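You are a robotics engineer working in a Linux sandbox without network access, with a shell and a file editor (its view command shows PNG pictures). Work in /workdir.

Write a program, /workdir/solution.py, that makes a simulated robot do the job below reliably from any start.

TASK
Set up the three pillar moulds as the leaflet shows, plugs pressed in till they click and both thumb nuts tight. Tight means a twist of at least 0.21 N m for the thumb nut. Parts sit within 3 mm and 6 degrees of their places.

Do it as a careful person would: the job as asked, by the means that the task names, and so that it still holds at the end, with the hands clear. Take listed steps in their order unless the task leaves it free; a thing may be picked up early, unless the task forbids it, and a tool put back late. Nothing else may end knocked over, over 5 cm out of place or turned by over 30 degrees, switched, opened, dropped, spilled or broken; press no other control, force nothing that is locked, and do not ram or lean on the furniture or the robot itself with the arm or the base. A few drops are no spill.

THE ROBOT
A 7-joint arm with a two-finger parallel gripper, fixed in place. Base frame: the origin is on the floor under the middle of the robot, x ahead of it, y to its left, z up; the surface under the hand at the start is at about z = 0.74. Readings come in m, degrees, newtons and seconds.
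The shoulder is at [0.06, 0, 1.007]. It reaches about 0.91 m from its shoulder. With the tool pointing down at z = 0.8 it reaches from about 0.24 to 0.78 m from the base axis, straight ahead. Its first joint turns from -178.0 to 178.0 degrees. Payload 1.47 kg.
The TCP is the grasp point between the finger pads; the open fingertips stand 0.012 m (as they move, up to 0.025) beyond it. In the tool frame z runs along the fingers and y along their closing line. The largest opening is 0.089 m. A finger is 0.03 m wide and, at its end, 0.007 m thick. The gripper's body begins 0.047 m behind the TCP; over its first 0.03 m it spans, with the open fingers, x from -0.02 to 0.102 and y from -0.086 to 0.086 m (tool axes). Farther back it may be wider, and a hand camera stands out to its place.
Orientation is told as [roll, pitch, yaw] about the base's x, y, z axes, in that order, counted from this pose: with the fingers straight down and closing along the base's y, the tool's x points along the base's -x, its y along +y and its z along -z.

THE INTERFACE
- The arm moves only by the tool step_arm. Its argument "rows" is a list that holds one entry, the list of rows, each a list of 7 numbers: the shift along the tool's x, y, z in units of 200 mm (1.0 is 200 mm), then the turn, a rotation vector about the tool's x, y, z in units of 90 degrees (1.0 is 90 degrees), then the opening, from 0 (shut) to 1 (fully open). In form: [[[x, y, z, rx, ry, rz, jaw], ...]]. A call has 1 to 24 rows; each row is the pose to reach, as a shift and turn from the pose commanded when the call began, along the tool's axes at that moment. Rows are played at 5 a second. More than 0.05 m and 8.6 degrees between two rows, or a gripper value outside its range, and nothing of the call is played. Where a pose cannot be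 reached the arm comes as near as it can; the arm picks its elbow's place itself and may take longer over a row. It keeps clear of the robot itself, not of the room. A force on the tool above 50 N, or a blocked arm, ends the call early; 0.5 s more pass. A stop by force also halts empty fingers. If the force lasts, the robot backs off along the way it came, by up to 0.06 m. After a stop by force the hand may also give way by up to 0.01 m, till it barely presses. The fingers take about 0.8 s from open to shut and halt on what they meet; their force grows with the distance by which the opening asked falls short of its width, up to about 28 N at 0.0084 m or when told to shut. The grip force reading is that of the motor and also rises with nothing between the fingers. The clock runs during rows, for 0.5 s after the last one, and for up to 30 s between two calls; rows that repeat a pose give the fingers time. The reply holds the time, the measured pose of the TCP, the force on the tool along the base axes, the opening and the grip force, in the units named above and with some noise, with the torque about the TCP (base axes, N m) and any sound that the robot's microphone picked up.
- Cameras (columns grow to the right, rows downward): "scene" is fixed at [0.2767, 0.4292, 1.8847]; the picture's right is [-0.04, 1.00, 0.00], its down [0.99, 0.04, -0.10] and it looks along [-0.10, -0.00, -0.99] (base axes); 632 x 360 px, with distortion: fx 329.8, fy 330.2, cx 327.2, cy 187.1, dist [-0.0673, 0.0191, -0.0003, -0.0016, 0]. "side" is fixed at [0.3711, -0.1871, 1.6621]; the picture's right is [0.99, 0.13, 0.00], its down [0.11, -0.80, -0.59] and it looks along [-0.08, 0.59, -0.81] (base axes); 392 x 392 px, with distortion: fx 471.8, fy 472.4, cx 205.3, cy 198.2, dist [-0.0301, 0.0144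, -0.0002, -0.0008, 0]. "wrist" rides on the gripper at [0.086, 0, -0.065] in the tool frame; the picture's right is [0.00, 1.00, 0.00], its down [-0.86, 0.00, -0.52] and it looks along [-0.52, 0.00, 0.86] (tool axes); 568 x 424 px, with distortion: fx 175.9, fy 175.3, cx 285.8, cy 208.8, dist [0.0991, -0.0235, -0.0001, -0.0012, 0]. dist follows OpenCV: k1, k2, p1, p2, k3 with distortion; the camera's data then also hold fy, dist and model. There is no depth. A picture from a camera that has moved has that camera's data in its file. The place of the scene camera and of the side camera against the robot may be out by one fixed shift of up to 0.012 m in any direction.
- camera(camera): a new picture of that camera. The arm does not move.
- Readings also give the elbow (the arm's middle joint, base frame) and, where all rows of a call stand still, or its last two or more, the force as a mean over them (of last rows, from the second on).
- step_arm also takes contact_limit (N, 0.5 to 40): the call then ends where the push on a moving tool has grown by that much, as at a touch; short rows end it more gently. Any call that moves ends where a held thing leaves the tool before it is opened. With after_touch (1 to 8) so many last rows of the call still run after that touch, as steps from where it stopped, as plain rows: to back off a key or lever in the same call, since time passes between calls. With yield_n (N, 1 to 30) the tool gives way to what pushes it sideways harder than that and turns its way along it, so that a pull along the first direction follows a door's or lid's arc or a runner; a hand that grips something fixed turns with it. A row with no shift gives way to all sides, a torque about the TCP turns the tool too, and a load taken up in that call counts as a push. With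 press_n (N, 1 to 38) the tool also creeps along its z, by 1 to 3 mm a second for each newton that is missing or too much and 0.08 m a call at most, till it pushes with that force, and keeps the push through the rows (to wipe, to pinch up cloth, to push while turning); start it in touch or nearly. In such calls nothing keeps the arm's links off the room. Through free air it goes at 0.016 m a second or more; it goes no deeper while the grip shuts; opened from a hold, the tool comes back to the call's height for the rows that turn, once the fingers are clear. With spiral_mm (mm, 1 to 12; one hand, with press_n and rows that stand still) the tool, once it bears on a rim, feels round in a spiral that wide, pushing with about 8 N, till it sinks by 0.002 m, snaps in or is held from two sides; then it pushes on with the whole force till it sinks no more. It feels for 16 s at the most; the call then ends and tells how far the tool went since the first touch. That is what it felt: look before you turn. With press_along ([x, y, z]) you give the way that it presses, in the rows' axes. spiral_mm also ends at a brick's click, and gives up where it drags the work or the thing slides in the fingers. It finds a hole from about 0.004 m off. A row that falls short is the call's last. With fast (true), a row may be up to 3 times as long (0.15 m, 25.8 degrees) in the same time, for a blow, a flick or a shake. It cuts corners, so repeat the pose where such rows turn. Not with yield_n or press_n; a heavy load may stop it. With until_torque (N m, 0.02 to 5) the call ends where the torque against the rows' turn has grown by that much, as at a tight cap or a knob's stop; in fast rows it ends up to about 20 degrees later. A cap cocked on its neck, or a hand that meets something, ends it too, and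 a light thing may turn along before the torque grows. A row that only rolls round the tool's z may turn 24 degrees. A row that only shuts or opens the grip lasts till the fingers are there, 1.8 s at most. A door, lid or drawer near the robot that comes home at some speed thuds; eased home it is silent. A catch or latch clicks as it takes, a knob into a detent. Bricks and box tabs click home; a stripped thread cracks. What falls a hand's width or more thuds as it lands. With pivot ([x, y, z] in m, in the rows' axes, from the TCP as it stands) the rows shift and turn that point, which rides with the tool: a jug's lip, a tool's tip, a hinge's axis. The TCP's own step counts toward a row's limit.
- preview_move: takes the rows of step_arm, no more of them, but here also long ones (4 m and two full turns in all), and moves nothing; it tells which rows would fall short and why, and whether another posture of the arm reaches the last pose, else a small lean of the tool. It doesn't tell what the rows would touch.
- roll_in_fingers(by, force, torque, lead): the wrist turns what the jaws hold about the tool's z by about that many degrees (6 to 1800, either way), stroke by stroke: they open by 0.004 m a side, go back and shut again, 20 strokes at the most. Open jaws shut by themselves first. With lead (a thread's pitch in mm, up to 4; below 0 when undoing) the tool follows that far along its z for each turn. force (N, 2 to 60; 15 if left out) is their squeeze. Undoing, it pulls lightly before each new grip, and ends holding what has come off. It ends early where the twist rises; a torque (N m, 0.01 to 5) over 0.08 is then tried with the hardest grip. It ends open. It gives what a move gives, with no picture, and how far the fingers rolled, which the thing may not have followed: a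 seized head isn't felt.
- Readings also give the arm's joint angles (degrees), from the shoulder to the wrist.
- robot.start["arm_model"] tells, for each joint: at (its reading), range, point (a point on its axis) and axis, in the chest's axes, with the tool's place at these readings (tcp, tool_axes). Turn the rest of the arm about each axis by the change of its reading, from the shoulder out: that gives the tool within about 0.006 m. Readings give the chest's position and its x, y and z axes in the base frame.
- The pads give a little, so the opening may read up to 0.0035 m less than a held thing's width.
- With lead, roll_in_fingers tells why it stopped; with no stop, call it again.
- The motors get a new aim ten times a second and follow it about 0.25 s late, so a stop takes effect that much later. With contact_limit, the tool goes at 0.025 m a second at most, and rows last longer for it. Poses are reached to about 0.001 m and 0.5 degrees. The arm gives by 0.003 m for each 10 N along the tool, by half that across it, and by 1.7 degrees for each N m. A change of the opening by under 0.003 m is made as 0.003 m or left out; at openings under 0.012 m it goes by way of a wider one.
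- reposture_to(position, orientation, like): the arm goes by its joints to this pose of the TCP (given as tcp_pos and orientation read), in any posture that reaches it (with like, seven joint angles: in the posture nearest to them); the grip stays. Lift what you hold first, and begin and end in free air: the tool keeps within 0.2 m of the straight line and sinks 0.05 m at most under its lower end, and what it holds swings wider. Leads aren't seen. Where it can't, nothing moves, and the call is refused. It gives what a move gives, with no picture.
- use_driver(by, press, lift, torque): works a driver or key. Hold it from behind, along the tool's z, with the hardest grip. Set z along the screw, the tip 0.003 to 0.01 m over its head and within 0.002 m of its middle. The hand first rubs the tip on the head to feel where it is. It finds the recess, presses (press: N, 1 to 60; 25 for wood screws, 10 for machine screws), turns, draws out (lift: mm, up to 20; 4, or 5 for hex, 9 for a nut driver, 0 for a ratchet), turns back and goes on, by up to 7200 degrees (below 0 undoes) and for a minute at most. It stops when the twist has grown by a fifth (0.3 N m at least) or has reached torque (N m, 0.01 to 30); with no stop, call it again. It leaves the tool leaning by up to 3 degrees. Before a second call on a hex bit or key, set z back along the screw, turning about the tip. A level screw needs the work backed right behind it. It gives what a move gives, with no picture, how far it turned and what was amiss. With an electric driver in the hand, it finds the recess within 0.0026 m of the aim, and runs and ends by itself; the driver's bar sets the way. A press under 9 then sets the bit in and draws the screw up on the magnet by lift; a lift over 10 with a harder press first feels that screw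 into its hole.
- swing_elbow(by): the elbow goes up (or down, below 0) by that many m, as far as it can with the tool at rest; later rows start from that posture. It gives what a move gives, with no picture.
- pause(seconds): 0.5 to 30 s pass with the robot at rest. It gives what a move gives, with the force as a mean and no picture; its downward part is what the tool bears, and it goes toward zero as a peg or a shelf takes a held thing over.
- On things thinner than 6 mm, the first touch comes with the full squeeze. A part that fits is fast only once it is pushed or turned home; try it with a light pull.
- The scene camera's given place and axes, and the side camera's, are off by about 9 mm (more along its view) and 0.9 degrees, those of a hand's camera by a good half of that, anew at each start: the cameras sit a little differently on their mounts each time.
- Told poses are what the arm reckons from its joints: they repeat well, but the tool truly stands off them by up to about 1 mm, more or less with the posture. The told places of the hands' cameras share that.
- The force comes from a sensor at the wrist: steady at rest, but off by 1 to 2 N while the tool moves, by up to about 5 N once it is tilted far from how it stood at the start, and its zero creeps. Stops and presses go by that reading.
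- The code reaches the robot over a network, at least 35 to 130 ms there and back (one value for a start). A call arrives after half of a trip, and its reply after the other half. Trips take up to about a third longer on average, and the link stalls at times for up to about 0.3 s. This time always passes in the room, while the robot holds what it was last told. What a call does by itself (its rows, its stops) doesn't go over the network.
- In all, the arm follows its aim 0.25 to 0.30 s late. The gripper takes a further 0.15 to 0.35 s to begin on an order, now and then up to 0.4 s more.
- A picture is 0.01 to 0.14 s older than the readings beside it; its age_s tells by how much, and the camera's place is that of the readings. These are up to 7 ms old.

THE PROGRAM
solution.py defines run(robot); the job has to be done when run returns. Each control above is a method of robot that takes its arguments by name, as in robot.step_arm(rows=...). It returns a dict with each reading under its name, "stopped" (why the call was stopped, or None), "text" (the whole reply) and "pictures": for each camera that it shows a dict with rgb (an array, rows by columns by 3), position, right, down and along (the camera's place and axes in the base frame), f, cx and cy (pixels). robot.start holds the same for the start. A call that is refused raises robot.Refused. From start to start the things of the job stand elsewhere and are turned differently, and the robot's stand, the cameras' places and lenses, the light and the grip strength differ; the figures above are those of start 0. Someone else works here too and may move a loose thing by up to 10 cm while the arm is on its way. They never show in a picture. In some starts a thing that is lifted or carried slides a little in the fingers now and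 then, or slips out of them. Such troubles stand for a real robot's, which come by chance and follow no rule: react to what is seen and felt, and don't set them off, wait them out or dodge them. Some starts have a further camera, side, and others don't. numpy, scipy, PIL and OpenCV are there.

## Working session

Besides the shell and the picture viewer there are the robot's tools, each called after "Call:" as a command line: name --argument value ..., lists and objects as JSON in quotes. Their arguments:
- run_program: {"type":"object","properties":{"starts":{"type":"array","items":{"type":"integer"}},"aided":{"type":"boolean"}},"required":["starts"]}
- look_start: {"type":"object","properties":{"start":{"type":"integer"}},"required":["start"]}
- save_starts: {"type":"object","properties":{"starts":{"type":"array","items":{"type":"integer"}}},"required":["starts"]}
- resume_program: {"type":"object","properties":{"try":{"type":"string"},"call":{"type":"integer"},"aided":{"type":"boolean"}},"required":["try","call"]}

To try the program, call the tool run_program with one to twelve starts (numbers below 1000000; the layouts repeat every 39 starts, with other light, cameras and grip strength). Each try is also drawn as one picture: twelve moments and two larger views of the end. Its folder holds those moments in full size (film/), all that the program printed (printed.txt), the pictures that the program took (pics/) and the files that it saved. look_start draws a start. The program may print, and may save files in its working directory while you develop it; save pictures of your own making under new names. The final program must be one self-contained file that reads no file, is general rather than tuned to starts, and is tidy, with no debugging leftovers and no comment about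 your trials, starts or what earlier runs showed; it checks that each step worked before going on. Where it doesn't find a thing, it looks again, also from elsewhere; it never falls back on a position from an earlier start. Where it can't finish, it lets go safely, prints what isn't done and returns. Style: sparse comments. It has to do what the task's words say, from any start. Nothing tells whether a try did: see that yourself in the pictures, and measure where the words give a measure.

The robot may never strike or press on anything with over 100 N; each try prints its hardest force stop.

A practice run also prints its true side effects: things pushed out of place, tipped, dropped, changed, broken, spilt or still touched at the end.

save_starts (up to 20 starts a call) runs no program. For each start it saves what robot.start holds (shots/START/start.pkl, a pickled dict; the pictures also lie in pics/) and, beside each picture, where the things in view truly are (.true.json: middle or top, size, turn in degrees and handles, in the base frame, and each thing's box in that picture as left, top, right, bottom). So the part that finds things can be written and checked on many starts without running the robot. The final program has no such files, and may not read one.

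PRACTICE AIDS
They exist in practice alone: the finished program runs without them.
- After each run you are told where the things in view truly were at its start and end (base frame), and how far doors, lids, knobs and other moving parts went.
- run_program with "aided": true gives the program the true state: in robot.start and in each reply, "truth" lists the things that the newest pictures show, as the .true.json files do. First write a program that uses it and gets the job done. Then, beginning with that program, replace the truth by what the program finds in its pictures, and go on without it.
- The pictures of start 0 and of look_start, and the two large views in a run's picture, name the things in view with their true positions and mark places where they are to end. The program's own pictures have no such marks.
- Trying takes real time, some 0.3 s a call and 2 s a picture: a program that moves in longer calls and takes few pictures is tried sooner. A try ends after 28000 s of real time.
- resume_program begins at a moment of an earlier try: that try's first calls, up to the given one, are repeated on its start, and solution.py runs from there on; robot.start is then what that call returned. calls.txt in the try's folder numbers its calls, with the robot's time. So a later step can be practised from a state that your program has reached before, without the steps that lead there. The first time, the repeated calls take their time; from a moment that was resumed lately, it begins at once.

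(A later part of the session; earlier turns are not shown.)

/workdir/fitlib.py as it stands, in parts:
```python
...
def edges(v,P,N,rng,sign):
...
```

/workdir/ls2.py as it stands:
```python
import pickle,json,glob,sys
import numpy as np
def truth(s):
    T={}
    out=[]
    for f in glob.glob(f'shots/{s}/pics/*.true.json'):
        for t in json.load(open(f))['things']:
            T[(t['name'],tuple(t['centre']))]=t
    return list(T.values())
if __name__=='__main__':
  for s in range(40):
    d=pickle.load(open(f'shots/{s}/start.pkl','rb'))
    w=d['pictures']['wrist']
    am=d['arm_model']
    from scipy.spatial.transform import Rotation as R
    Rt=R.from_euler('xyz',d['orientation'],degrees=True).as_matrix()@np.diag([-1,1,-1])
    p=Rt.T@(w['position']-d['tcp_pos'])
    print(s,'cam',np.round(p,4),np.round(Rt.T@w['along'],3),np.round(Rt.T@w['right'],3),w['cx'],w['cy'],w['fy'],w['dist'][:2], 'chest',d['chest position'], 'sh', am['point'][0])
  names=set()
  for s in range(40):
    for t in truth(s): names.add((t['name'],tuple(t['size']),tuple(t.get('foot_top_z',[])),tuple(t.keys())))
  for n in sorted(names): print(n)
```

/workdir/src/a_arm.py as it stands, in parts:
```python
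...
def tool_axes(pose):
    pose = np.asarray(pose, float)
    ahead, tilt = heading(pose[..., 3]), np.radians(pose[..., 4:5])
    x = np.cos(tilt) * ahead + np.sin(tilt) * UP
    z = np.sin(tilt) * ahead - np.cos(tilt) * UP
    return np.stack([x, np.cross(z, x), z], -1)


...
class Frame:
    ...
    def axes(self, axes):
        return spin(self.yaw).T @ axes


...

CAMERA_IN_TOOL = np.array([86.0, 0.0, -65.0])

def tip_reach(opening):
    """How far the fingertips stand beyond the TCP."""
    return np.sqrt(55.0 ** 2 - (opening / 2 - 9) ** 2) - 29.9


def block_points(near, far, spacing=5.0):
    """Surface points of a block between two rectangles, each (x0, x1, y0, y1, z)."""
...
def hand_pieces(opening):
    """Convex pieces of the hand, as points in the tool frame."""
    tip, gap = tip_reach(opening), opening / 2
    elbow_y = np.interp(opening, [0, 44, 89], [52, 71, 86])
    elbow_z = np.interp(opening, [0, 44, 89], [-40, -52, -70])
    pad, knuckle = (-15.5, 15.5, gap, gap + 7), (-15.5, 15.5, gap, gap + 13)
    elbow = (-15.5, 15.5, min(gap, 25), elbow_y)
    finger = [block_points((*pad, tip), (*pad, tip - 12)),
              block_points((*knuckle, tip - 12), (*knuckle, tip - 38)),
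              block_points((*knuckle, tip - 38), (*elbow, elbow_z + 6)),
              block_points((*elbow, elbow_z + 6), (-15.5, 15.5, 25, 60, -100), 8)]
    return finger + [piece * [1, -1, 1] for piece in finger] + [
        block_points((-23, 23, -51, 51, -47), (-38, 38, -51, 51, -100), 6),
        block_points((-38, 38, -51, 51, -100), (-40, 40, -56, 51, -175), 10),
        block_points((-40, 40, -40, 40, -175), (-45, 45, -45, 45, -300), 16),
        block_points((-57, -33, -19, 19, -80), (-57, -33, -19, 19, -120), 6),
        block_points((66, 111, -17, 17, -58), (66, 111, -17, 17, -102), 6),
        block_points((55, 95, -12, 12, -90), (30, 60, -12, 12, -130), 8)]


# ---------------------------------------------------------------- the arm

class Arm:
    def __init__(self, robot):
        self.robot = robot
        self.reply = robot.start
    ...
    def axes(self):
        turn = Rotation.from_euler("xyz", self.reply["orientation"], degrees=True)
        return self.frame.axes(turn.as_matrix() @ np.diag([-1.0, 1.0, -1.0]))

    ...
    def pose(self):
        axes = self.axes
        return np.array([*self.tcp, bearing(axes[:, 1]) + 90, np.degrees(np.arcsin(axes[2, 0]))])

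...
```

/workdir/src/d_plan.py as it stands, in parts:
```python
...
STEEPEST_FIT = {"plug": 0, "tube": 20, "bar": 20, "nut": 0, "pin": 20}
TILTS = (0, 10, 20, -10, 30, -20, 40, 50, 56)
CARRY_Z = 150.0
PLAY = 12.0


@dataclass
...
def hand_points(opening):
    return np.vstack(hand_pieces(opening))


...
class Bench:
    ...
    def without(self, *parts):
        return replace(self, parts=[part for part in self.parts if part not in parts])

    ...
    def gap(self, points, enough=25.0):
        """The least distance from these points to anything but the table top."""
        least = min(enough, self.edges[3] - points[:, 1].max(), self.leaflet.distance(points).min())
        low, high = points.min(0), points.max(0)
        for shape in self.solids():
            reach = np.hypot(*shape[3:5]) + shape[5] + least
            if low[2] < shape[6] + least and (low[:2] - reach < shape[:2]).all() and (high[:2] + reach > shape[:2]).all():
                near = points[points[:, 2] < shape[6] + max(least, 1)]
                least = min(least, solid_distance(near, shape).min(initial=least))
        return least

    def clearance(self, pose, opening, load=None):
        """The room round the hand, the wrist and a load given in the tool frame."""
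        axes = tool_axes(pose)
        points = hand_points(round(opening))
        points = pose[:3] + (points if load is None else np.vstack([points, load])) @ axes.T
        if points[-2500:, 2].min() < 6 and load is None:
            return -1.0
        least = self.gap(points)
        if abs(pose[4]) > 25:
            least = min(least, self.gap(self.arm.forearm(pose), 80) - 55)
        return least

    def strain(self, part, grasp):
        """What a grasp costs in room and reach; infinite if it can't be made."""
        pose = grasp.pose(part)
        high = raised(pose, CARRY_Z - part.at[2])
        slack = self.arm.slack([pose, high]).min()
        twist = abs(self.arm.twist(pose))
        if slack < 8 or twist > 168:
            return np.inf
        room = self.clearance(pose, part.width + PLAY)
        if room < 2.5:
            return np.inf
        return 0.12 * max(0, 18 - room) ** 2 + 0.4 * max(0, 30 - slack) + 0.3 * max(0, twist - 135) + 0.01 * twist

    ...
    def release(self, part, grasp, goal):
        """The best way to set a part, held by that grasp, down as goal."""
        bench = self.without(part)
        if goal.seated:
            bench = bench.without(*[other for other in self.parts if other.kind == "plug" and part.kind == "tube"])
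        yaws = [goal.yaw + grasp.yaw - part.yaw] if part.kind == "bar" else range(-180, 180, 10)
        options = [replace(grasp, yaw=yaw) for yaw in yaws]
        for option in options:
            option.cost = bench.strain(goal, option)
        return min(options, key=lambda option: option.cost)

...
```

Call:
run_program --starts '[9]'

```text
start 9: the program ran to its end; ended at 147 s after 109 calls; force stops 0; side effects: none; picture: runs/013_start9/film.png
truly, at the start (base frame, m): slim mould tube middle [0.439, 0.131, 0.78], turned 58.0 degrees; wick pin middle [0.417, -0.206, 0.806], turned 96.0 degrees; medium mould tube middle [0.42, 0.461, 0.78], turned 111.0 degrees; wick pin middle [0.421, -0.246, 0.806], turned 96.0 degrees; wide mould tube middle [0.504, 0.383, 0.78], turned -176.0 degrees; wick pin middle [0.425, -0.285, 0.806], turned 96.0 degrees; wick bar middle [0.313, -0.146, 0.747], turned 101.0 degrees; mould plug middle [0.316, 0.344, 0.752], turned 145.0 degrees; mould plug middle [0.405, 0.354, 0.752], turned 112.0 degrees; mould plug middle [0.432, 0.264, 0.752], turned -51.0 degrees; thumb nut middle [0.455, 0.02, 0.747], turned 71.0 degrees; thumb nut middle [0.532, -0.385, 0.747], turned 98.0 degrees; mould leaflet middle [0.547, 0.034, 0.89], turned -89.0 degrees
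truly, at the end (base frame, m): slim mould tube middle [0.439, 0.131, 0.78], turned 58.0 degrees; wick pin middle [0.417, -0.206, 0.806], turned 96.0 degrees; medium mould tube middle [0.42, 0.461, 0.78], turned 111.0 degrees; wick pin middle [0.421, -0.246, 0.806], turned 96.0 degrees; wide mould tube middle [0.504, 0.383, 0.78], turned -176.0 degrees; wick pin middle [0.425, -0.285, 0.806], turned 96.0 degrees; wick bar middle [0.313, -0.146, 0.747], turned 101.0 degrees; mould plug middle [0.316, 0.344, 0.752], turned 145.0 degrees; mould plug middle [0.405, 0.354, 0.752], turned 112.0 degrees; mould plug middle [0.432, 0.264, 0.752], turned -51.0 degrees; thumb nut middle [0.455, 0.02, 0.747], turned 71.0 degrees; thumb nut middle [0.532, -0.385, 0.747], turned 98.0 degrees; mould leaflet middle [0.547, 0.034, 0.89], turned -89.0 degrees; pin block middle [0.422, -0.245, 0.76], turned -84.0 degrees
-90 0 40 model ext 57.0 true 55.2 True [ -5  22 -31  93  12  67 139]
-90 -12 40 model ext 39.1 true 37.3 True [ -4  18 -32 102  20  53 135]
-90 -25 40 model ext 24.2 true 24.3 True [ -1  14 -34 111  34  40 122]
-45 0 40 model ext 67.9 true 53.6 True [ -4  23 -33  93  13  67  94]
0 0 0 model ext 60.0 true 52.9 True [ -6  23 -30  92  12  68  49]
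0 0 40 model ext 69.3 true 70.2 True [ -5  20 -31  97  11  66  49]
0 0 88 model ext 85.7 true 86.1 True [ -5  16 -31 101   9  64  49]
45 0 0 model ext 90.5 true 85.2 True [ -7  16 -28 100   8  64   5]
90 0 0 model ext 111.0 true 108.2 True [-10  12 -26 105   6  62 -39]
90 12 0 model ext 96.5 true 88.5 True [-10   9 -26 112  14  50 -44]
{'stopped': None, 'would fall short': 'row 3 (row 3: the arm is stretched; short by 0.268 m and 0.0 degrees; no clear posture reaches the last pose from here)', 'pictures': {}}
[350 100 210  50  55] [-86   0  57 152  20 -28 -11]
[350 100 210  50   0] [-72  13  40 106  -9  63  11]
[350 100 210  80  50] [ -64   -5   26  137   90   22 -107]
[350 100 210  80   0] [-68  12  36 106  -8  63 -19]
[  0 -20 210  90   0] [-23 -36  29 147  18  65  -6]
[-400  100  210  130   50] [-98 -15 145 130   5 -13   7]
[-400  100  210  100   50] [-61 -36 107 122 -13   9  63]
[-400  100  210  100    0] [-108  -35  143   77   20   73   25]
[  0 -20 210  90   0] [-121   43  137  146  -29   70   36]
[-159.8, 31.9, 170.2, 148.6, -5.9, 63.0, 14.6] [-0.0411, -0.0469, 1.2829]
```

```bash
cd /workdir && python3 - <<'EOF'
s=open('src/a_arm.py').read()
i=s.index('    tip, gap = tip_reach'); j=s.index('# ---------------------------------------------------------------- the arm')
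s=s[:i]+'''    tip, gap = tip_reach(opening), opening / 2
    elbow_y = np.interp(opening, [0, 40, 89], [53, 70, 86])
    elbow_z = np.interp(opening, [0, 40, 89], [-40, -51, -70])
    pad, knuckle = (-15.5, 15.5, gap, gap + 7), (-15.5, 15.5, gap, gap + 13)
    elbow = (-15.5, 15.5, min(gap, 25), elbow_y)
    finger = [block_points((*pad, tip), (*pad, tip - 12)),
              block_points((*knuckle, tip - 12), (*knuckle, tip - 38)),
              block_points((*knuckle, tip - 38), (*elbow, elbow_z + 6), 6),
              block_points((*elbow, elbow_z + 6), (-15.5, 15.5, 25, 50, -100), 8)]
    pieces = finger + [piece * [1, -1, 1] for piece in finger] + [
        block_points((-23, 23, -51, 51, -47), (-38, 38, -51, 51, -100), 6),
        block_points((-38, 38, -51, 51, -100), (-40, 40, -56, 51, -175), 10),
        block_points((-40, 40, -40, 40, -175), (-45, 45, -45, 45, -300), 16),
        block_points((-56, -33, -19, 19, -80), (-56, -33, -19, 19, -120), 6)]
    for piece in pieces:
        chamfer = max(76, elbow_y + 7) - abs(piece[:, 1])
        piece[:, 0] = np.clip(piece[:, 0], -chamfer, chamfer)
    camera = block_points((-13, 13, -13, 13, 1), (-13, 13, -13, 13, -25))
    return pieces + [CAMERA_IN_TOOL + camera @ Rotation.from_euler("y", -31, degrees=True).as_matrix().T,
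                     block_points((70, 98, -12, 12, -88), (30, 60, -12, 12, -130), 8)]


'''+s[j:]
s=s.replace("CAMERA_IN_TOOL = np.array([86.0, 0.0, -65.0])","CAMERA_IN_TOOL = np.array([85.0, 0.0, -66.0])")
open('src/a_arm.py','w').write(s)
s=open('src/d_plan.py').read()
s=s.replace("self.edges[3] - points[:, 1].max()","self.edges[3] + WALL_GAP - points[:, 1].max()")
s=s.replace("PLAY = 12.0\n","PLAY = 12.0\nWALL_GAP = 6.0\n")
s=s.replace("TILTS = (0, 10, 20, -10, 30, -20, 40, 50, 56)","TILTS = (0, 10, -10, 20, -20, 30, -30, 40, 50)")
s=s.replace("""        points = hand_points(round(opening))
        points = pose[:3] + (points if load is None else np.vstack([points, load])) @ axes.T
        if points[-2500:, 2].min() < 6 and load is None:
            return -1.0
        least = self.gap(points)
""","""        hand = hand_points(round(opening))
        points = pose[:3] + (hand if load is None else np.vstack([hand, load])) @ axes.T
        least = min(self.gap(points), points[:len(hand)][hand[:, 2] < -20, 2].min() - 3)
""")
s=s.replace("""        if slack < 8 or twist > 168:""","""        sideways = abs(grasp.tilt * np.sin(np.radians(twist)))
        if slack < 8 or twist > 168 or sideways > 32:""")
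s=s.replace("""        return 0.12 * max(0, 18 - room) ** 2 + 0.4 * max(0, 30 - slack) + 0.3 * max(0, twist - 135) + 0.01 * twist""",
"""        return (0.2 * max(0, 14 - room) ** 2 + 0.4 * max(0, 30 - slack) + max(0, sideways - 12)
                + 0.3 * max(0, twist - 135) + 0.01 * twist)""")
s=s.replace("""        if goal.seated:
            bench = bench.without(*[other for other in self.parts if other.kind == "plug" and part.kind == "tube"])
""","""        if goal.seated:
            under = {"tube": "plug", "bar": "tube", "nut": "bar", "pin": "bar"}.get(part.kind)
            bench = bench.without(*[other for other in self.parts if other.seated and other.kind == under])
""")
open('src/d_plan.py','w').write(s)
EOF
python3 -c "
from dev import *
H=S.hand_points(40); print(len(H))
for yaw,t,w,e in ((-90,0,40,55.2),(-90,-12,40,37.3),(-90,-25,40,24.3),(-45,0,40,53.6),(0,0,0,52.9),(45,0,0,85.2),(90,0,0,108.2),(90,12,0,88.5),(90,25,0,62),(90,45,0,28.1)): print(e,(S.hand_points(w)@S.tool_axes([0,0,0,yaw,t]).T)[:,1].max().round(1),end='; ')
"; echo; (python3 t3.py $(seq 0 2 38) > o1.txt & python3 t3.py $(seq 1 2 38) > o2.txt; wait); sort -n o1.txt o2.txt | python3 -c "
import sys,re
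for l in sys.stdin:
    t=l.split(); out=[]
    for a,b in zip(t[2::2],t[3::2]):
        m=re.match(r'(-?\d+)/(-?\d+):(\d+)>(-?\d+):(\d+)',b)
        if m and ('*' in a or int(m[3])>12 or int(m[5])>12): out.append(a+' '+b)
    print(t[0],t[1] if t[1]!='12' else '',' '.join(out),l[l.find('FAIL'):].strip()[:90] if 'FAIL' in l else '')
"
```

```text
3934
55.2 56.0; 37.3 38.1; 24.3 24.2; 53.6 54.4; 52.9 56.0; 85.2 86.3; 108.2 109.0; 88.5 89.9; 62 64.7; 28.1 28.2; 
0  pl0 -120/0:14>170:5 pl2*(-285,-24) 140/10:0>140:0 pl1*(-325,6) 140/20:0>140:0 tu2*(-385,6) 140/40:0>140:0 nu0*(415,-24) -50/-10:12>60:0' 
1  tu1*(-285,6) 130/0:0>130:0 tu2*(-405,6) 130/30:0>140:0 pl0*(-325,111) -110/-20:5>-10:3''' 
2  nu0*(355,96) -130/-10:2>50:0' tu0*(-425,6) 140/30:2>140:0 nu0*(235,-54) 90/50:18>80:0' 
3  nu0*(415,111) -170/10:3>50:0'' 
4  pl1*(-425,-69) 130/10:0>140:0 tu0*(-225,-54) 130/0:3>120:0' FAIL the hand finds no room to take and fit a plug[('pin', array([231.,  66.])), ('pin', a
5  nu0 -160/0:13>80:0'' 
6  pl0 -120/0:23>170:5' FAIL the hand finds no room to take and fit a nut[('pin', array([297.,   0.])), ('pin', ar
7   FAIL there is no clear way for the hand[('pin', array([214.,  13.])), ('pin', array([254.,
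8  nu0*(415,6) 90/20:17>50:0 FAIL there is no clear way for the hand[('pin', array([213.,  -7.])), ('pin', array([253.,
9  nu0*(415,-39) -110/-10:8>40:0 
10  pl0*(-305,-9) 140/10:0>130:0 FAIL there is no clear way for the hand[('pin', array([247.,  18.])), ('pin', array([287.,
11  pl1*(-405,-69) 150/10:0>150:0 pl0*(-405,-69) 140/20:4>150:0' nu0*(415,-54) -40/-20:21>60:0' 
12  pl2 -90/0:29>20:3 FAIL there is no clear way for the hand[('pin', array([219.,  17.])), ('pin', array([259.,
13   FAIL the hand finds no room to take and fit a plug[('slim tube', array([-450.,  -17.])), (
14  nu0*(235,-54) -80/-10:26>90:0' 
15  pl0 140/0:0>150:18 FAIL there is no clear way for the hand[('pin', array([252.,  13.])), ('pin', array([290.,
16  nu0*(-305,-9) -120/0:30>140:0 FAIL there is no clear way for the hand[('pin', array([211.,  21.])), ('pin', array([251.,
17  nu0*(355,-54) 60/50:0>40:0 FAIL the hand finds no room to take and fit a nut[('pin', array([198.,  40.])), ('pin', ar
18   FAIL there is no clear way for the hand[('pin', array([223.,  30.])), ('pin', array([263.,
19   FAIL there is no clear way for the hand[('pin', array([196.,  21.])), ('pin', array([235.,
20  pl0*(-305,6) 120/20:0>120:0' tu0*(-385,6) 120/40:0>130:0 nu0*(415,-69) 60/10:0>50:0 nu0*(395,-69) -30/-20:11>50:0'' 
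21  pl2 90/0:16>20:3 pl0*(-385,6) 130/20:0>130:0' tu0*(-425,6) 140/30:3>130:0 nu0*(395,-9) 90/40:5>50:0' 
22  pl0 110/0:0>150:18 pl1*(-405,-9) 140/10:0>140:0 nu0*(415,-69) 30/10:0>50:0'' 
23  nu0*(415,-9) -40/-30:20>50:0' 
24  pl0 -50/0:25>170:5' ba0 2/10:29>0:0 FAIL there is no clear way for the hand[('pin', array([256., -12.])), ('pin', array([296.,
25  ba0*(295,-69) 9/0:7>360:0 pl1*(-265,6) 80/50:31>120:0' FAIL there is no clear way for the hand[('pin', array([238.,  86.])), ('pin', array([278.,
26   FAIL there is no clear way for the hand[('pin', array([256.,  19.])), ('pin', array([296.,
27  pl0 130/0:0>150:26 tu1*(-245,6) -130/-30:26>-70:8' nu0*(395,6) 90/30:3>60:0' 
28   FAIL there is no clear way for the hand[('pin', array([237.,  44.])), ('pin', array([274.,
29  pl2 140/0:0>40:23 FAIL the hand finds no room to take and fit a nut[('pin', array([276.,  27.])), ('pin', ar
30  pl0 120/0:0>-150:19 pl1*(-265,6) 130/10:0>120:0 FAIL the hand finds no room to take and fit a tube[('pin', array([259., -49.])), ('pin', a
31  nu0*(-245,-9) -110/-10:7>70:0 pl2*(-385,6) 130/20:0>140:0 FAIL there is no clear way for the hand[('pin', array([267.,  84.])), ('pin', array([300.,
32  nu0*(415,6) -60/-20:19>-170:3'''' 
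33  pl0 -90/0:18>170:5 tu1*(-265,6) 80/40:23>140:0' FAIL there is no clear way for the hand[('pin', array([210.,  20.])), ('pin', array([248.,
34   FAIL there is no clear way for the hand[('pin', array([211.,   5.])), ('pin', array([250.,
35  pl2*(-245,66) 130/30:3>120:20 FAIL the hand finds no room to take and fit a plug[('slim tube', array([-395.,  -46.])), (
36  tu0 -100/0:21>150:0 
37  pl2*(-345,-9) 140/10:4>140:0 pl0*(-325,6) 70/30:16>120:0' tu0 -90/-20:31>-20:3' FAIL there is no clear way for the hand[('pin', array([237.,  27.])), ('pin', array([277.,
38   FAIL there is no clear way for the hand[('pin', array([206.,   5.])), ('pin', array([244.,
```

```bash
cd /workdir && ls && wc -l src/*.py && cat src/a_arm.py
```

```text
arm0.py
bases.pkl
cache
dev.py
exp1.py
exp2.py
exp3.py
exp4.py
exp5.py
exp6.py
exp7.py
fitbase.py
fitlib.py
fitparts.py
geo.py
lay.py
ls2.py
ls_starts.py
mont.py
o1.txt
o2.txt
pics
pr.sh
runs
shots
sol.py
solution.py
src
start0
t1.py
t2.py
t3.py
v
x9.pkl
x_wall.py
  224 src/a_arm.py
  243 src/b_view.py
  247 src/c_things.py
  248 src/d_plan.py
   59 src/x_survey.py
 1021 total
"""Sets up three pillar moulds: plugs, tubes, wick bar, thumb nuts, wick pins.

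Lengths are in mm and angles in degrees. Places are in the bench frame: its origin lies on
the table under the middle of the mould base, x runs along the base, y away from the robot.
A hand pose is (x, y, z, yaw, tilt): the camera side of the hand faces yaw, and the fingers
lean that way by tilt.
"""
import functools
import heapq
import itertools
from dataclasses import dataclass, field, replace

import cv2
import numpy as np
from scipy.optimize import least_squares
from scipy.spatial.transform import Rotation

TABLE_Z = 740.0
FULL_OPEN = 88.8
UP = np.array([0.0, 0.0, 1.0])


class Trouble(Exception):
    """A step did not go as planned."""


def wrap(angle):
    return (angle + 180.0) % 360.0 - 180.0


def heading(yaw):
    a = np.radians(yaw)
    return np.stack([np.cos(a), np.sin(a), np.zeros_like(a)], -1)


def bearing(v):
    return np.degrees(np.arctan2(v[..., 1], v[..., 0]))


def norm(v):
    return np.linalg.norm(v, axis=-1)


def unit(v):
    return v / (norm(v)[..., None] + 1e-12)


def spin(yaw):
    return np.stack([heading(yaw), heading(yaw + 90.0), UP], -1)


def tool_axes(pose):
    pose = np.asarray(pose, float)
    ahead, tilt = heading(pose[..., 3]), np.radians(pose[..., 4:5])
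    x = np.cos(tilt) * ahead + np.sin(tilt) * UP
    z = np.sin(tilt) * ahead - np.cos(tilt) * UP
    return np.stack([x, np.cross(z, x), z], -1)


def raised(pose, by):
    return np.asarray(pose, float) + [0, 0, by, 0, 0]


@dataclass
class Frame:
    """The bench frame, as seen from the robot's base."""
    origin: np.ndarray
    yaw: float

    def point(self, p):
        return (p - self.origin) @ spin(self.yaw)

    def axes(self, axes):
        return spin(self.yaw).T @ axes


# ---------------------------------------------------------------- the hand's shape

CAMERA_IN_TOOL = np.array([85.0, 0.0, -66.0])


def tip_reach(opening):
    """How far the fingertips stand beyond the TCP."""
    return np.sqrt(55.0 ** 2 - (opening / 2 - 9) ** 2) - 29.9


def block_points(near, far, spacing=5.0):
    """Surface points of a block between two rectangles, each (x0, x1, y0, y1, z)."""
    near, far = np.array(near, float), np.array(far, float)
    sizes = (max(near[1] - near[0], far[1] - far[0]), max(near[3] - near[2], far[3] - far[2]),
             abs(far - near).max())
    a, b, c = np.meshgrid(*(np.linspace(0, 1, int(size / spacing) + 2) for size in sizes))
    shell = (a % 1 == 0) | (b % 1 == 0) | (c % 1 == 0)
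    a, b, cut = a[shell], b[shell], near + c[shell][:, None] * (far - near)
    return np.stack([cut[:, 0] + a * (cut[:, 1] - cut[:, 0]),
                     cut[:, 2] + b * (cut[:, 3] - cut[:, 2]), cut[:, 4]], 1)


@functools.lru_cache(None)
def hand_pieces(opening):
    """Convex pieces of the hand, as points in the tool frame."""
    tip, gap = tip_reach(opening), opening / 2
    elbow_y = np.interp(opening, [0, 40, 89], [53, 70, 86])
    elbow_z = np.interp(opening, [0, 40, 89], [-40, -51, -70])
    pad, knuckle = (-15.5, 15.5, gap, gap + 7), (-15.5, 15.5, gap, gap + 13)
    elbow = (-15.5, 15.5, min(gap, 25), elbow_y)
    finger = [block_points((*pad, tip), (*pad, tip - 12)),
              block_points((*knuckle, tip - 12), (*knuckle, tip - 38)),
              block_points((*knuckle, tip - 38), (*elbow, elbow_z + 6), 6),
              block_points((*elbow, elbow_z + 6), (-15.5, 15.5, 25, 50, -100), 8)]
    pieces = finger + [piece * [1, -1, 1] for piece in finger] + [
        block_points((-23, 23, -51, 51, -47), (-38, 38, -51, 51, -100), 6),
        block_points((-38, 38, -51, 51, -100), (-40, 40, -56, 51, -175), 10),
        block_points((-40, 40, -40, 40, -175), (-45, 45, -45, 45, -300), 16),
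        block_points((-56, -33, -19, 19, -80), (-56, -33, -19, 19, -120), 6)]
    for piece in pieces:
        chamfer = max(76, elbow_y + 7) - abs(piece[:, 1])
        piece[:, 0] = np.clip(piece[:, 0], -chamfer, chamfer)
    camera = block_points((-13, 13, -13, 13, 1), (-13, 13, -13, 13, -25))
    return pieces + [CAMERA_IN_TOOL + camera @ Rotation.from_euler("y", -31, degrees=True).as_matrix().T,
                     block_points((70, 98, -12, 12, -88), (30, 60, -12, 12, -130), 8)]


# ---------------------------------------------------------------- the arm

class Arm:
    def __init__(self, robot):
        self.robot = robot
        self.reply = robot.start
        self.frame = Frame(np.array([0.0, 0.0, TABLE_Z]), 0.0)
        self.opening = FULL_OPEN
        model = robot.start["arm_model"]
        joints = np.array(model["point"]) * 1000
        chest = np.array(robot.start["chest position"]) * 1000
        self.shoulder_in_base = chest + joints[0] @ np.array(robot.start["chest axes"])
        self.span = norm(joints[3] - joints[1]) + norm(joints[4] - joints[3])
        to_tcp = np.array(model["tcp"]) * 1000 - joints[4]
        self.hand_length = abs(to_tcp @ np.array(model["axis"][6]))
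        self.wrist_link = np.sqrt(to_tcp @ to_tcp - self.hand_length ** 2)

    @property
    def shoulder(self):
        return self.frame.point(self.shoulder_in_base)

    @property
    def tcp(self):
        return self.frame.point(np.array(self.reply["tcp_pos"]) * 1000)

    @property
    def axes(self):
        turn = Rotation.from_euler("xyz", self.reply["orientation"], degrees=True)
        return self.frame.axes(turn.as_matrix() @ np.diag([-1.0, 1.0, -1.0]))

    @property
    def pose(self):
        axes = self.axes
        return np.array([*self.tcp, bearing(axes[:, 1]) + 90, np.degrees(np.arcsin(axes[2, 0]))])

    @property
    def width(self):
        return self.reply["grip_width"] * 1000

    def twist(self, poses):
        """About the last joint's angle: 0 with the camera facing away from the robot."""
        poses = np.asarray(poses, float)
        return wrap(poses[..., 3] - bearing(poses[..., :3] - self.shoulder))

    def wrist(self, poses):
        """Where the forearm ends, and where the hand's axis passes it."""
        poses = np.asarray(poses, float)
        z = tool_axes(poses)[..., 2]
        head = poses[..., :3] - self.hand_length * z
        back = self.shoulder - head
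        return head + self.wrist_link * unit(back - (back * z).sum(-1)[..., None] * z), head

    def forearm(self, pose):
        wrist, head = self.wrist(pose)
        return np.vstack([np.linspace(head, wrist, 4), np.linspace(wrist, (wrist + self.shoulder) / 2, 10)])

    def slack(self, poses):
        """How far the wrist stays from the outer and the inner end of its reach."""
        distance = norm(self.wrist(poses)[0] - self.shoulder)
        return np.minimum(self.span - distance, distance - 110)

    def line(self, start, goal, step=45.0, turn=8.0):
        """Poses from start to goal, turning the way that the last joint allows."""
        start, goal = np.array(start, float), np.array(goal, float)
        swing = wrap(bearing(goal[:3] - self.shoulder) - bearing(start[:3] - self.shoulder))
        turned = swing + self.twist(goal) - self.twist(start)
        if abs(wrap(goal[3] - start[3])) < 6:
            turned = wrap(goal[3] - start[3])
        change = np.array([*(goal - start)[:3], turned, goal[4] - start[4]])
        count = int(max(norm(change[:3]) / step, norm(change[3:]) / turn)) + 1
        return start + np.arange(1, count + 1)[:, None] / count * change

    def play(self, poses, **options):
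        """One call of rows, counted from the measured pose. Tells whether it ran through."""
        tcp, axes = self.tcp, self.axes
        rows = [[*((pose[:3] - tcp) @ axes / 200),
                 *(Rotation.from_matrix(axes.T @ tool_axes(pose)).as_rotvec(degrees=True) / 90),
                 np.clip(self.opening / FULL_OPEN, 0, 1)] for pose in poses]
        self.reply = self.robot.step_arm(rows=[np.array(rows).tolist()], **options)
        return not self.reply["stopped"] and not any("out of reach" in key for key in self.reply)

    def follow(self, poses):
        poses = list(poses)
        while poses:
            batch, poses = poses[:23], poses[23:]
            if not self.play(batch + batch[-1:]):
                raise Trouble(self.reply["stopped"] or "a pose is out of reach")

    def move(self, goal, step=45.0):
        self.follow(self.line(self.pose, goal, step))

    def settle(self, goal):
        for _ in range(3):
            error = np.asarray(goal) - self.pose
            if norm(error[:3]) < 0.25 and max(abs(wrap(error[3:]))) < 0.25:
                break
            self.move(goal)

    def picture(self, camera="wrist"):
        return self.robot.camera(camera=camera)["pictures"][camera]
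```

```bash
cd /workdir && cat src/b_view.py
```

```text
# ---------------------------------------------------------------- pictures

class View:
    """A picture and the place of its camera in the bench frame."""

    def __init__(self, picture):
        self.lens = picture
        self.image = cv2.GaussianBlur(picture["rgb"].astype(np.float32), (0, 0), 0.6) / 200
        self.told_position = np.array(picture["position"]) * 1000
        u, _, vt = np.linalg.svd(np.stack([picture["right"], picture["down"], picture["along"]], 1))
        self.told_axes = u @ vt
        self.free = np.ones(self.image.shape[:2], np.float32)

    def locate(self, frame, mount=np.zeros(6)):
        """mount: how the camera sits off its told place, in mm and mrad."""
        self.position = frame.point(self.told_position + self.told_axes @ mount[:3])
        self.axes = frame.axes(self.told_axes @ Rotation.from_rotvec(mount[3:] / 1000).as_matrix())
        return self

    def project(self, points):
        local = (points - self.position) @ self.axes
        depth = np.maximum(local[..., 2], 1.0)
        x, y = local[..., 0] / depth, local[..., 1] / depth
        k1, k2, p1, p2, k3 = self.lens["dist"]
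        r2 = np.minimum(x * x + y * y, 4.5)
        gain = 1 + r2 * (k1 + r2 * (k2 + r2 * k3))
        column = x * gain + 2 * p1 * x * y + p2 * (r2 + 2 * x * x)
        row = y * gain + p1 * (r2 + 2 * y * y) + 2 * p2 * x * y
        return np.stack([self.lens["f"] * column + self.lens["cx"],
                         self.lens["fy"] * row + self.lens["cy"]], -1) - 0.5

    def sample(self, pixels, image=None):
        image = self.image if image is None else image
        grid = np.clip(pixels, -99, 9999).astype(np.float32).reshape(len(pixels), -1, 2)
        values = cv2.remap(image, grid[..., 0], grid[..., 1], cv2.INTER_LINEAR)
        return values.reshape(pixels.shape[:-1] + image.shape[2:])

    def colours(self, points):
        """The colours at these points, and whether the points are in view."""
        pixels = self.project(points)
        return self.sample(pixels), self.sample(pixels, self.free) > 0.99

    def hide(self, points, margin=3):
        """Marks what lies behind a convex thing as unseen."""
        points = points[(points - self.position) @ self.axes[:, 2] > 12]
        if len(points) > 2:
            hull = cv2.convexHull(np.int32(self.project(points)))
            cv2.fillConvexPoly(self.free, hull, 0)
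            cv2.polylines(self.free, [hull], True, 0, 2 * margin)

    def hide_hand(self, tcp, axes, opening, margin=3):
        for piece in hand_pieces(round(opening))[:9]:
            self.hide(tcp + piece @ axes.T, margin)

    def balance(self):
        """Scales the colours so that the table is white."""
        rgb, seen = self.colours(plane_grid(np.arange(-470, 470, 6), np.arange(-105, 195, 6), 0))
        if seen.sum() > 20:
            rgb = rgb[seen]
            brightness = rgb.mean(1)
            low, high = np.percentile(brightness, [55, 85])
            self.image /= np.median(rgb[(brightness >= low) & (brightness <= high)], axis=0)


def plane_grid(xs, ys, z):
    x, y = np.meshgrid(xs, ys)
    return np.stack([x, y, np.full(x.shape, z)], -1).astype(float)


# An outline is an array of rows: point, tangent, outward direction, tint. The tint weighs the
# colours so that they are higher inside than outside; rows with no tint don't count.

DARK = np.array([-1, -1, -1]) / 3


def circle(centre, radius, tint=DARK, count=32):
    outward = heading(np.arange(count) * 360.0 / count)
    return np.hstack([centre + radius * outward, np.cross(UP, outward), outward, np.tile(tint, (count, 1))])


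def segment(a, b, outward, tint=DARK, count=8):
    a, b = np.array(a, float), np.array(b, float)
    return np.hstack([np.linspace(a, b, count), np.tile([*unit(b - a), *outward, *tint], (count, 1))])


def flanks(view, low, high, radius, tint=DARK, count=8):
    """The two sides of a rod, as the camera sees them."""
    axis = unit(high - low)
    towards = np.cross(axis, np.cross(view.position - low, axis))
    lean = min(radius / norm(towards), 1.0)
    sides = [lean * unit(towards) + side * np.sqrt(1 - lean ** 2) * unit(np.cross(axis, towards))
             for side in (-1, 1)]
    return np.vstack([segment(low + radius * out, high + radius * out, out, tint, count) for out in sides])


def only(outline, rows):
    outline[:, 9:] *= np.reshape(rows, (-1, 1))
    return outline


def far_side(view, outline):
    return only(outline, (unit(view.position - outline[:, :3]) * outline[:, 6:9]).sum(1) < -0.15)


def silhouette(view, foot, stack, tint):
    """The outer edge of a stack of upright cylinders, each (radius, bottom, top)."""
    parts = [circle(foot + z * UP, radius, tint) for radius, *ends in stack for z in ends]
    parts += [flanks(view, foot + (low + 2) * UP, foot + (high - 2) * UP, radius, tint, 4)
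              for radius, low, high in stack if high - low > 13]
    outline = np.vstack(parts)
    rays = outline[:, :3] + 0.3 * outline[:, 6:9] - view.position
    for radius, *ends in stack:
        a, b = ((view.position - foot + rays * (foot[2] + z - view.position[2]) / rays[:, 2:])[:, :2] for z in ends)
        nearest = np.clip((a * (a - b)).sum(1) / (norm(a - b) ** 2 + 1e-9), 0, 1)
        only(outline, norm(a + nearest[:, None] * (b - a)) > radius)
    return outline


def find_edges(view, outline, reach):
    """The strongest edge across each point of an outline: pixels, normals and contrasts."""
    points, along, outward, tint = np.split(outline, 4, axis=1)
    pixels = view.project(points)
    tangent = unit(view.project(points + 0.1 * along) - pixels)
    normal = tangent[:, ::-1] * [1, -1]
    normal *= np.sign(((view.project(points + 0.1 * outward) - pixels) * normal).sum(1))[:, None]
    steps = np.arange(-reach - 1, reach + 1.01, 0.25)
    rays = pixels[:, None] + steps[:, None] * normal[:, None]
    rgb = sum(view.sample(rays + side * tangent[:, None]) for side in (-0.7, 0, 0.7)) / 3
    profile = (rgb * tint[:, None]).sum(2)
    drop, steps = profile[:, :-6] - profile[:, 6:], steps[3:-3]
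    best = drop.argmax(1)
    inner = np.clip(best, 1, len(steps) - 2)
    before, peak, after = (drop[np.arange(len(points)), inner + k] for k in (-1, 0, 1))
    offset = steps[inner] + 0.125 * np.clip((before - after) / (before - 2 * peak + after - 1e-9), -2, 2)
    usable = tint.any(1) & (view.sample(rays, view.free).min(1) > 0.99)
    return pixels + offset[:, None] * normal, normal, np.where(usable, peak * (best == inner), np.nan)


def fit_outline(views, start, outline, reaches, hold=0.01):
    """Fits the values so that outline(values, view) lies on edges in all the views.

    hold ties them to the start. Returns them and the share of the outline that lies on edges.
    """
    values = np.array(start, float)
    hold = hold * np.ones(len(values))
    for reach in reaches:
        edges = [find_edges(view, outline(values, view), reach) for view in views]

        def misfit(trial):
            return np.concatenate([
                ((view.project(outline(trial, view)[:, :3]) - pixels) * normal).sum(1)[contrast > 0.025]
                for view, (pixels, normal, contrast) in zip(views, edges)])

        error = misfit(values)
        slope = np.stack([(misfit(values + step) - error) / 0.02 for step in 0.02 * np.eye(len(values))], 1)
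        change = np.zeros(len(values))
        for _ in range(8):
            weighted = slope.T / (1 + ((error + slope @ change) / max(0.5, reach / 5)) ** 2)
            change = -np.linalg.solve(weighted @ slope + np.diag(hold ** 2),
                                      weighted @ error + hold ** 2 * (values - start))
        values = values + change
    seen = sum(np.isfinite(contrast).sum() for _, _, contrast in edges)
    fit_outline.error = misfit(values)
    return values, (abs(misfit(values)) < 1.2).sum() / max(seen, 12)


# ---------------------------------------------------------------- the base and the camera's mount

BASE_HALF = (130.0, 35.0)
BASE_TOP = 12.0
SOCKET_X = (-66.0, -5.0, 62.0)
SOCKET_BORE = (13.2, 17.2, 21.2)
SOCKET_TOP = 19.0
POST_X = (-112.0, 112.0)
POST_TOP = 128.0
POST_RADIUS = 4.0


def spot_base(view):
    """The dark green base in one view: how far its size is off, and its frame."""
    view.locate(Frame(np.array([0.0, 0.0, TABLE_Z]), 0.0))
    xs, ys = np.arange(-300, 900, 2.0), np.arange(-800, 800, 2.0)
    rgb, _ = view.colours(plane_grid(xs, ys, BASE_TOP))
    red, green, blue = np.moveaxis(cv2.GaussianBlur(rgb, (0, 0), 1), -1, 0)
    mask = np.uint8((green > 1.08 * red + 0.01) & (blue > 0.85 * red) & (green > 0.95 * blue))
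    mask = cv2.morphologyEx(mask, cv2.MORPH_CLOSE, np.ones((7, 7), np.uint8))
    mask = cv2.morphologyEx(mask, cv2.MORPH_OPEN, np.ones((5, 5), np.uint8))
    best = (np.inf, None)
    for contour in cv2.findContours(mask, cv2.RETR_EXTERNAL, cv2.CHAIN_APPROX_NONE)[0]:
        (column, row), (length, width), yaw = cv2.minAreaRect(contour)
        if length < width:
            length, width, yaw = width, length, yaw + 90
        error = abs(2 * length - 270) + abs(2 * width - 80)
        origin = np.array([xs[0] + 2 * column, ys[0] + 2 * row, TABLE_Z])
        if heading(yaw + 90) @ origin < 0:
            yaw += 180
        if error < best[0]:
            best = (error, Frame(origin, wrap(yaw)))
    return best


def plate_outline(eye):
    """The base plate's outer edge as seen from about eye."""
    x, y = BASE_HALF
    parts = []
    for side in (-1, 1):
        z = 0 if eye[1] * side > y else BASE_TOP
        parts.append(segment([4 - x, side * y, z], [x - 4, side * y, z], [0, side, 0], count=40))
        z = 0 if eye[0] * side > x else BASE_TOP
        parts += [segment([side * x, half * 16, z], [side * x, half * (y - 2), z], [side, 0, 0], count=6)
                  for half in (-1, 1)]
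    return np.vstack(parts)


def fittings_outline(view):
    """The sockets' bores and the tops of the posts."""
    parts = [far_side(view, circle([x, 0, SOCKET_TOP], bore)) for x, bore in zip(SOCKET_X, SOCKET_BORE)]
    for x in POST_X:
        top = np.array([x, 0, POST_TOP])
        post = np.vstack([flanks(view, top - 50 * UP, top - 2 * UP, POST_RADIUS),
                          far_side(view, circle(top, POST_RADIUS, count=24))])
        parts.append(only(post, norm((view.position - top)[:2]) > 50))
    return np.vstack(parts)


def calibrate(views, frame):
    """The base's frame, the hand camera's mount and the fit's quality, from views of the base."""
    plates = {view: plate_outline(view.locate(frame).position) for view in views}

    def framed(values):
        return Frame(frame.origin + [values[6], values[7], 0], frame.yaw + values[8] / 10)

    def plate(values, view):
        return plates[view.locate(framed(values), values[:6])]

    def whole(values, view):
        return np.vstack([plate(values, view), fittings_outline(view)])

    values, _ = fit_outline(views, np.zeros(9), plate, (20, 14, 9, 6, 4))
    values, share = fit_outline(views, values, whole, (3, 2, 2))
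    return framed(values), values[:6], share
```

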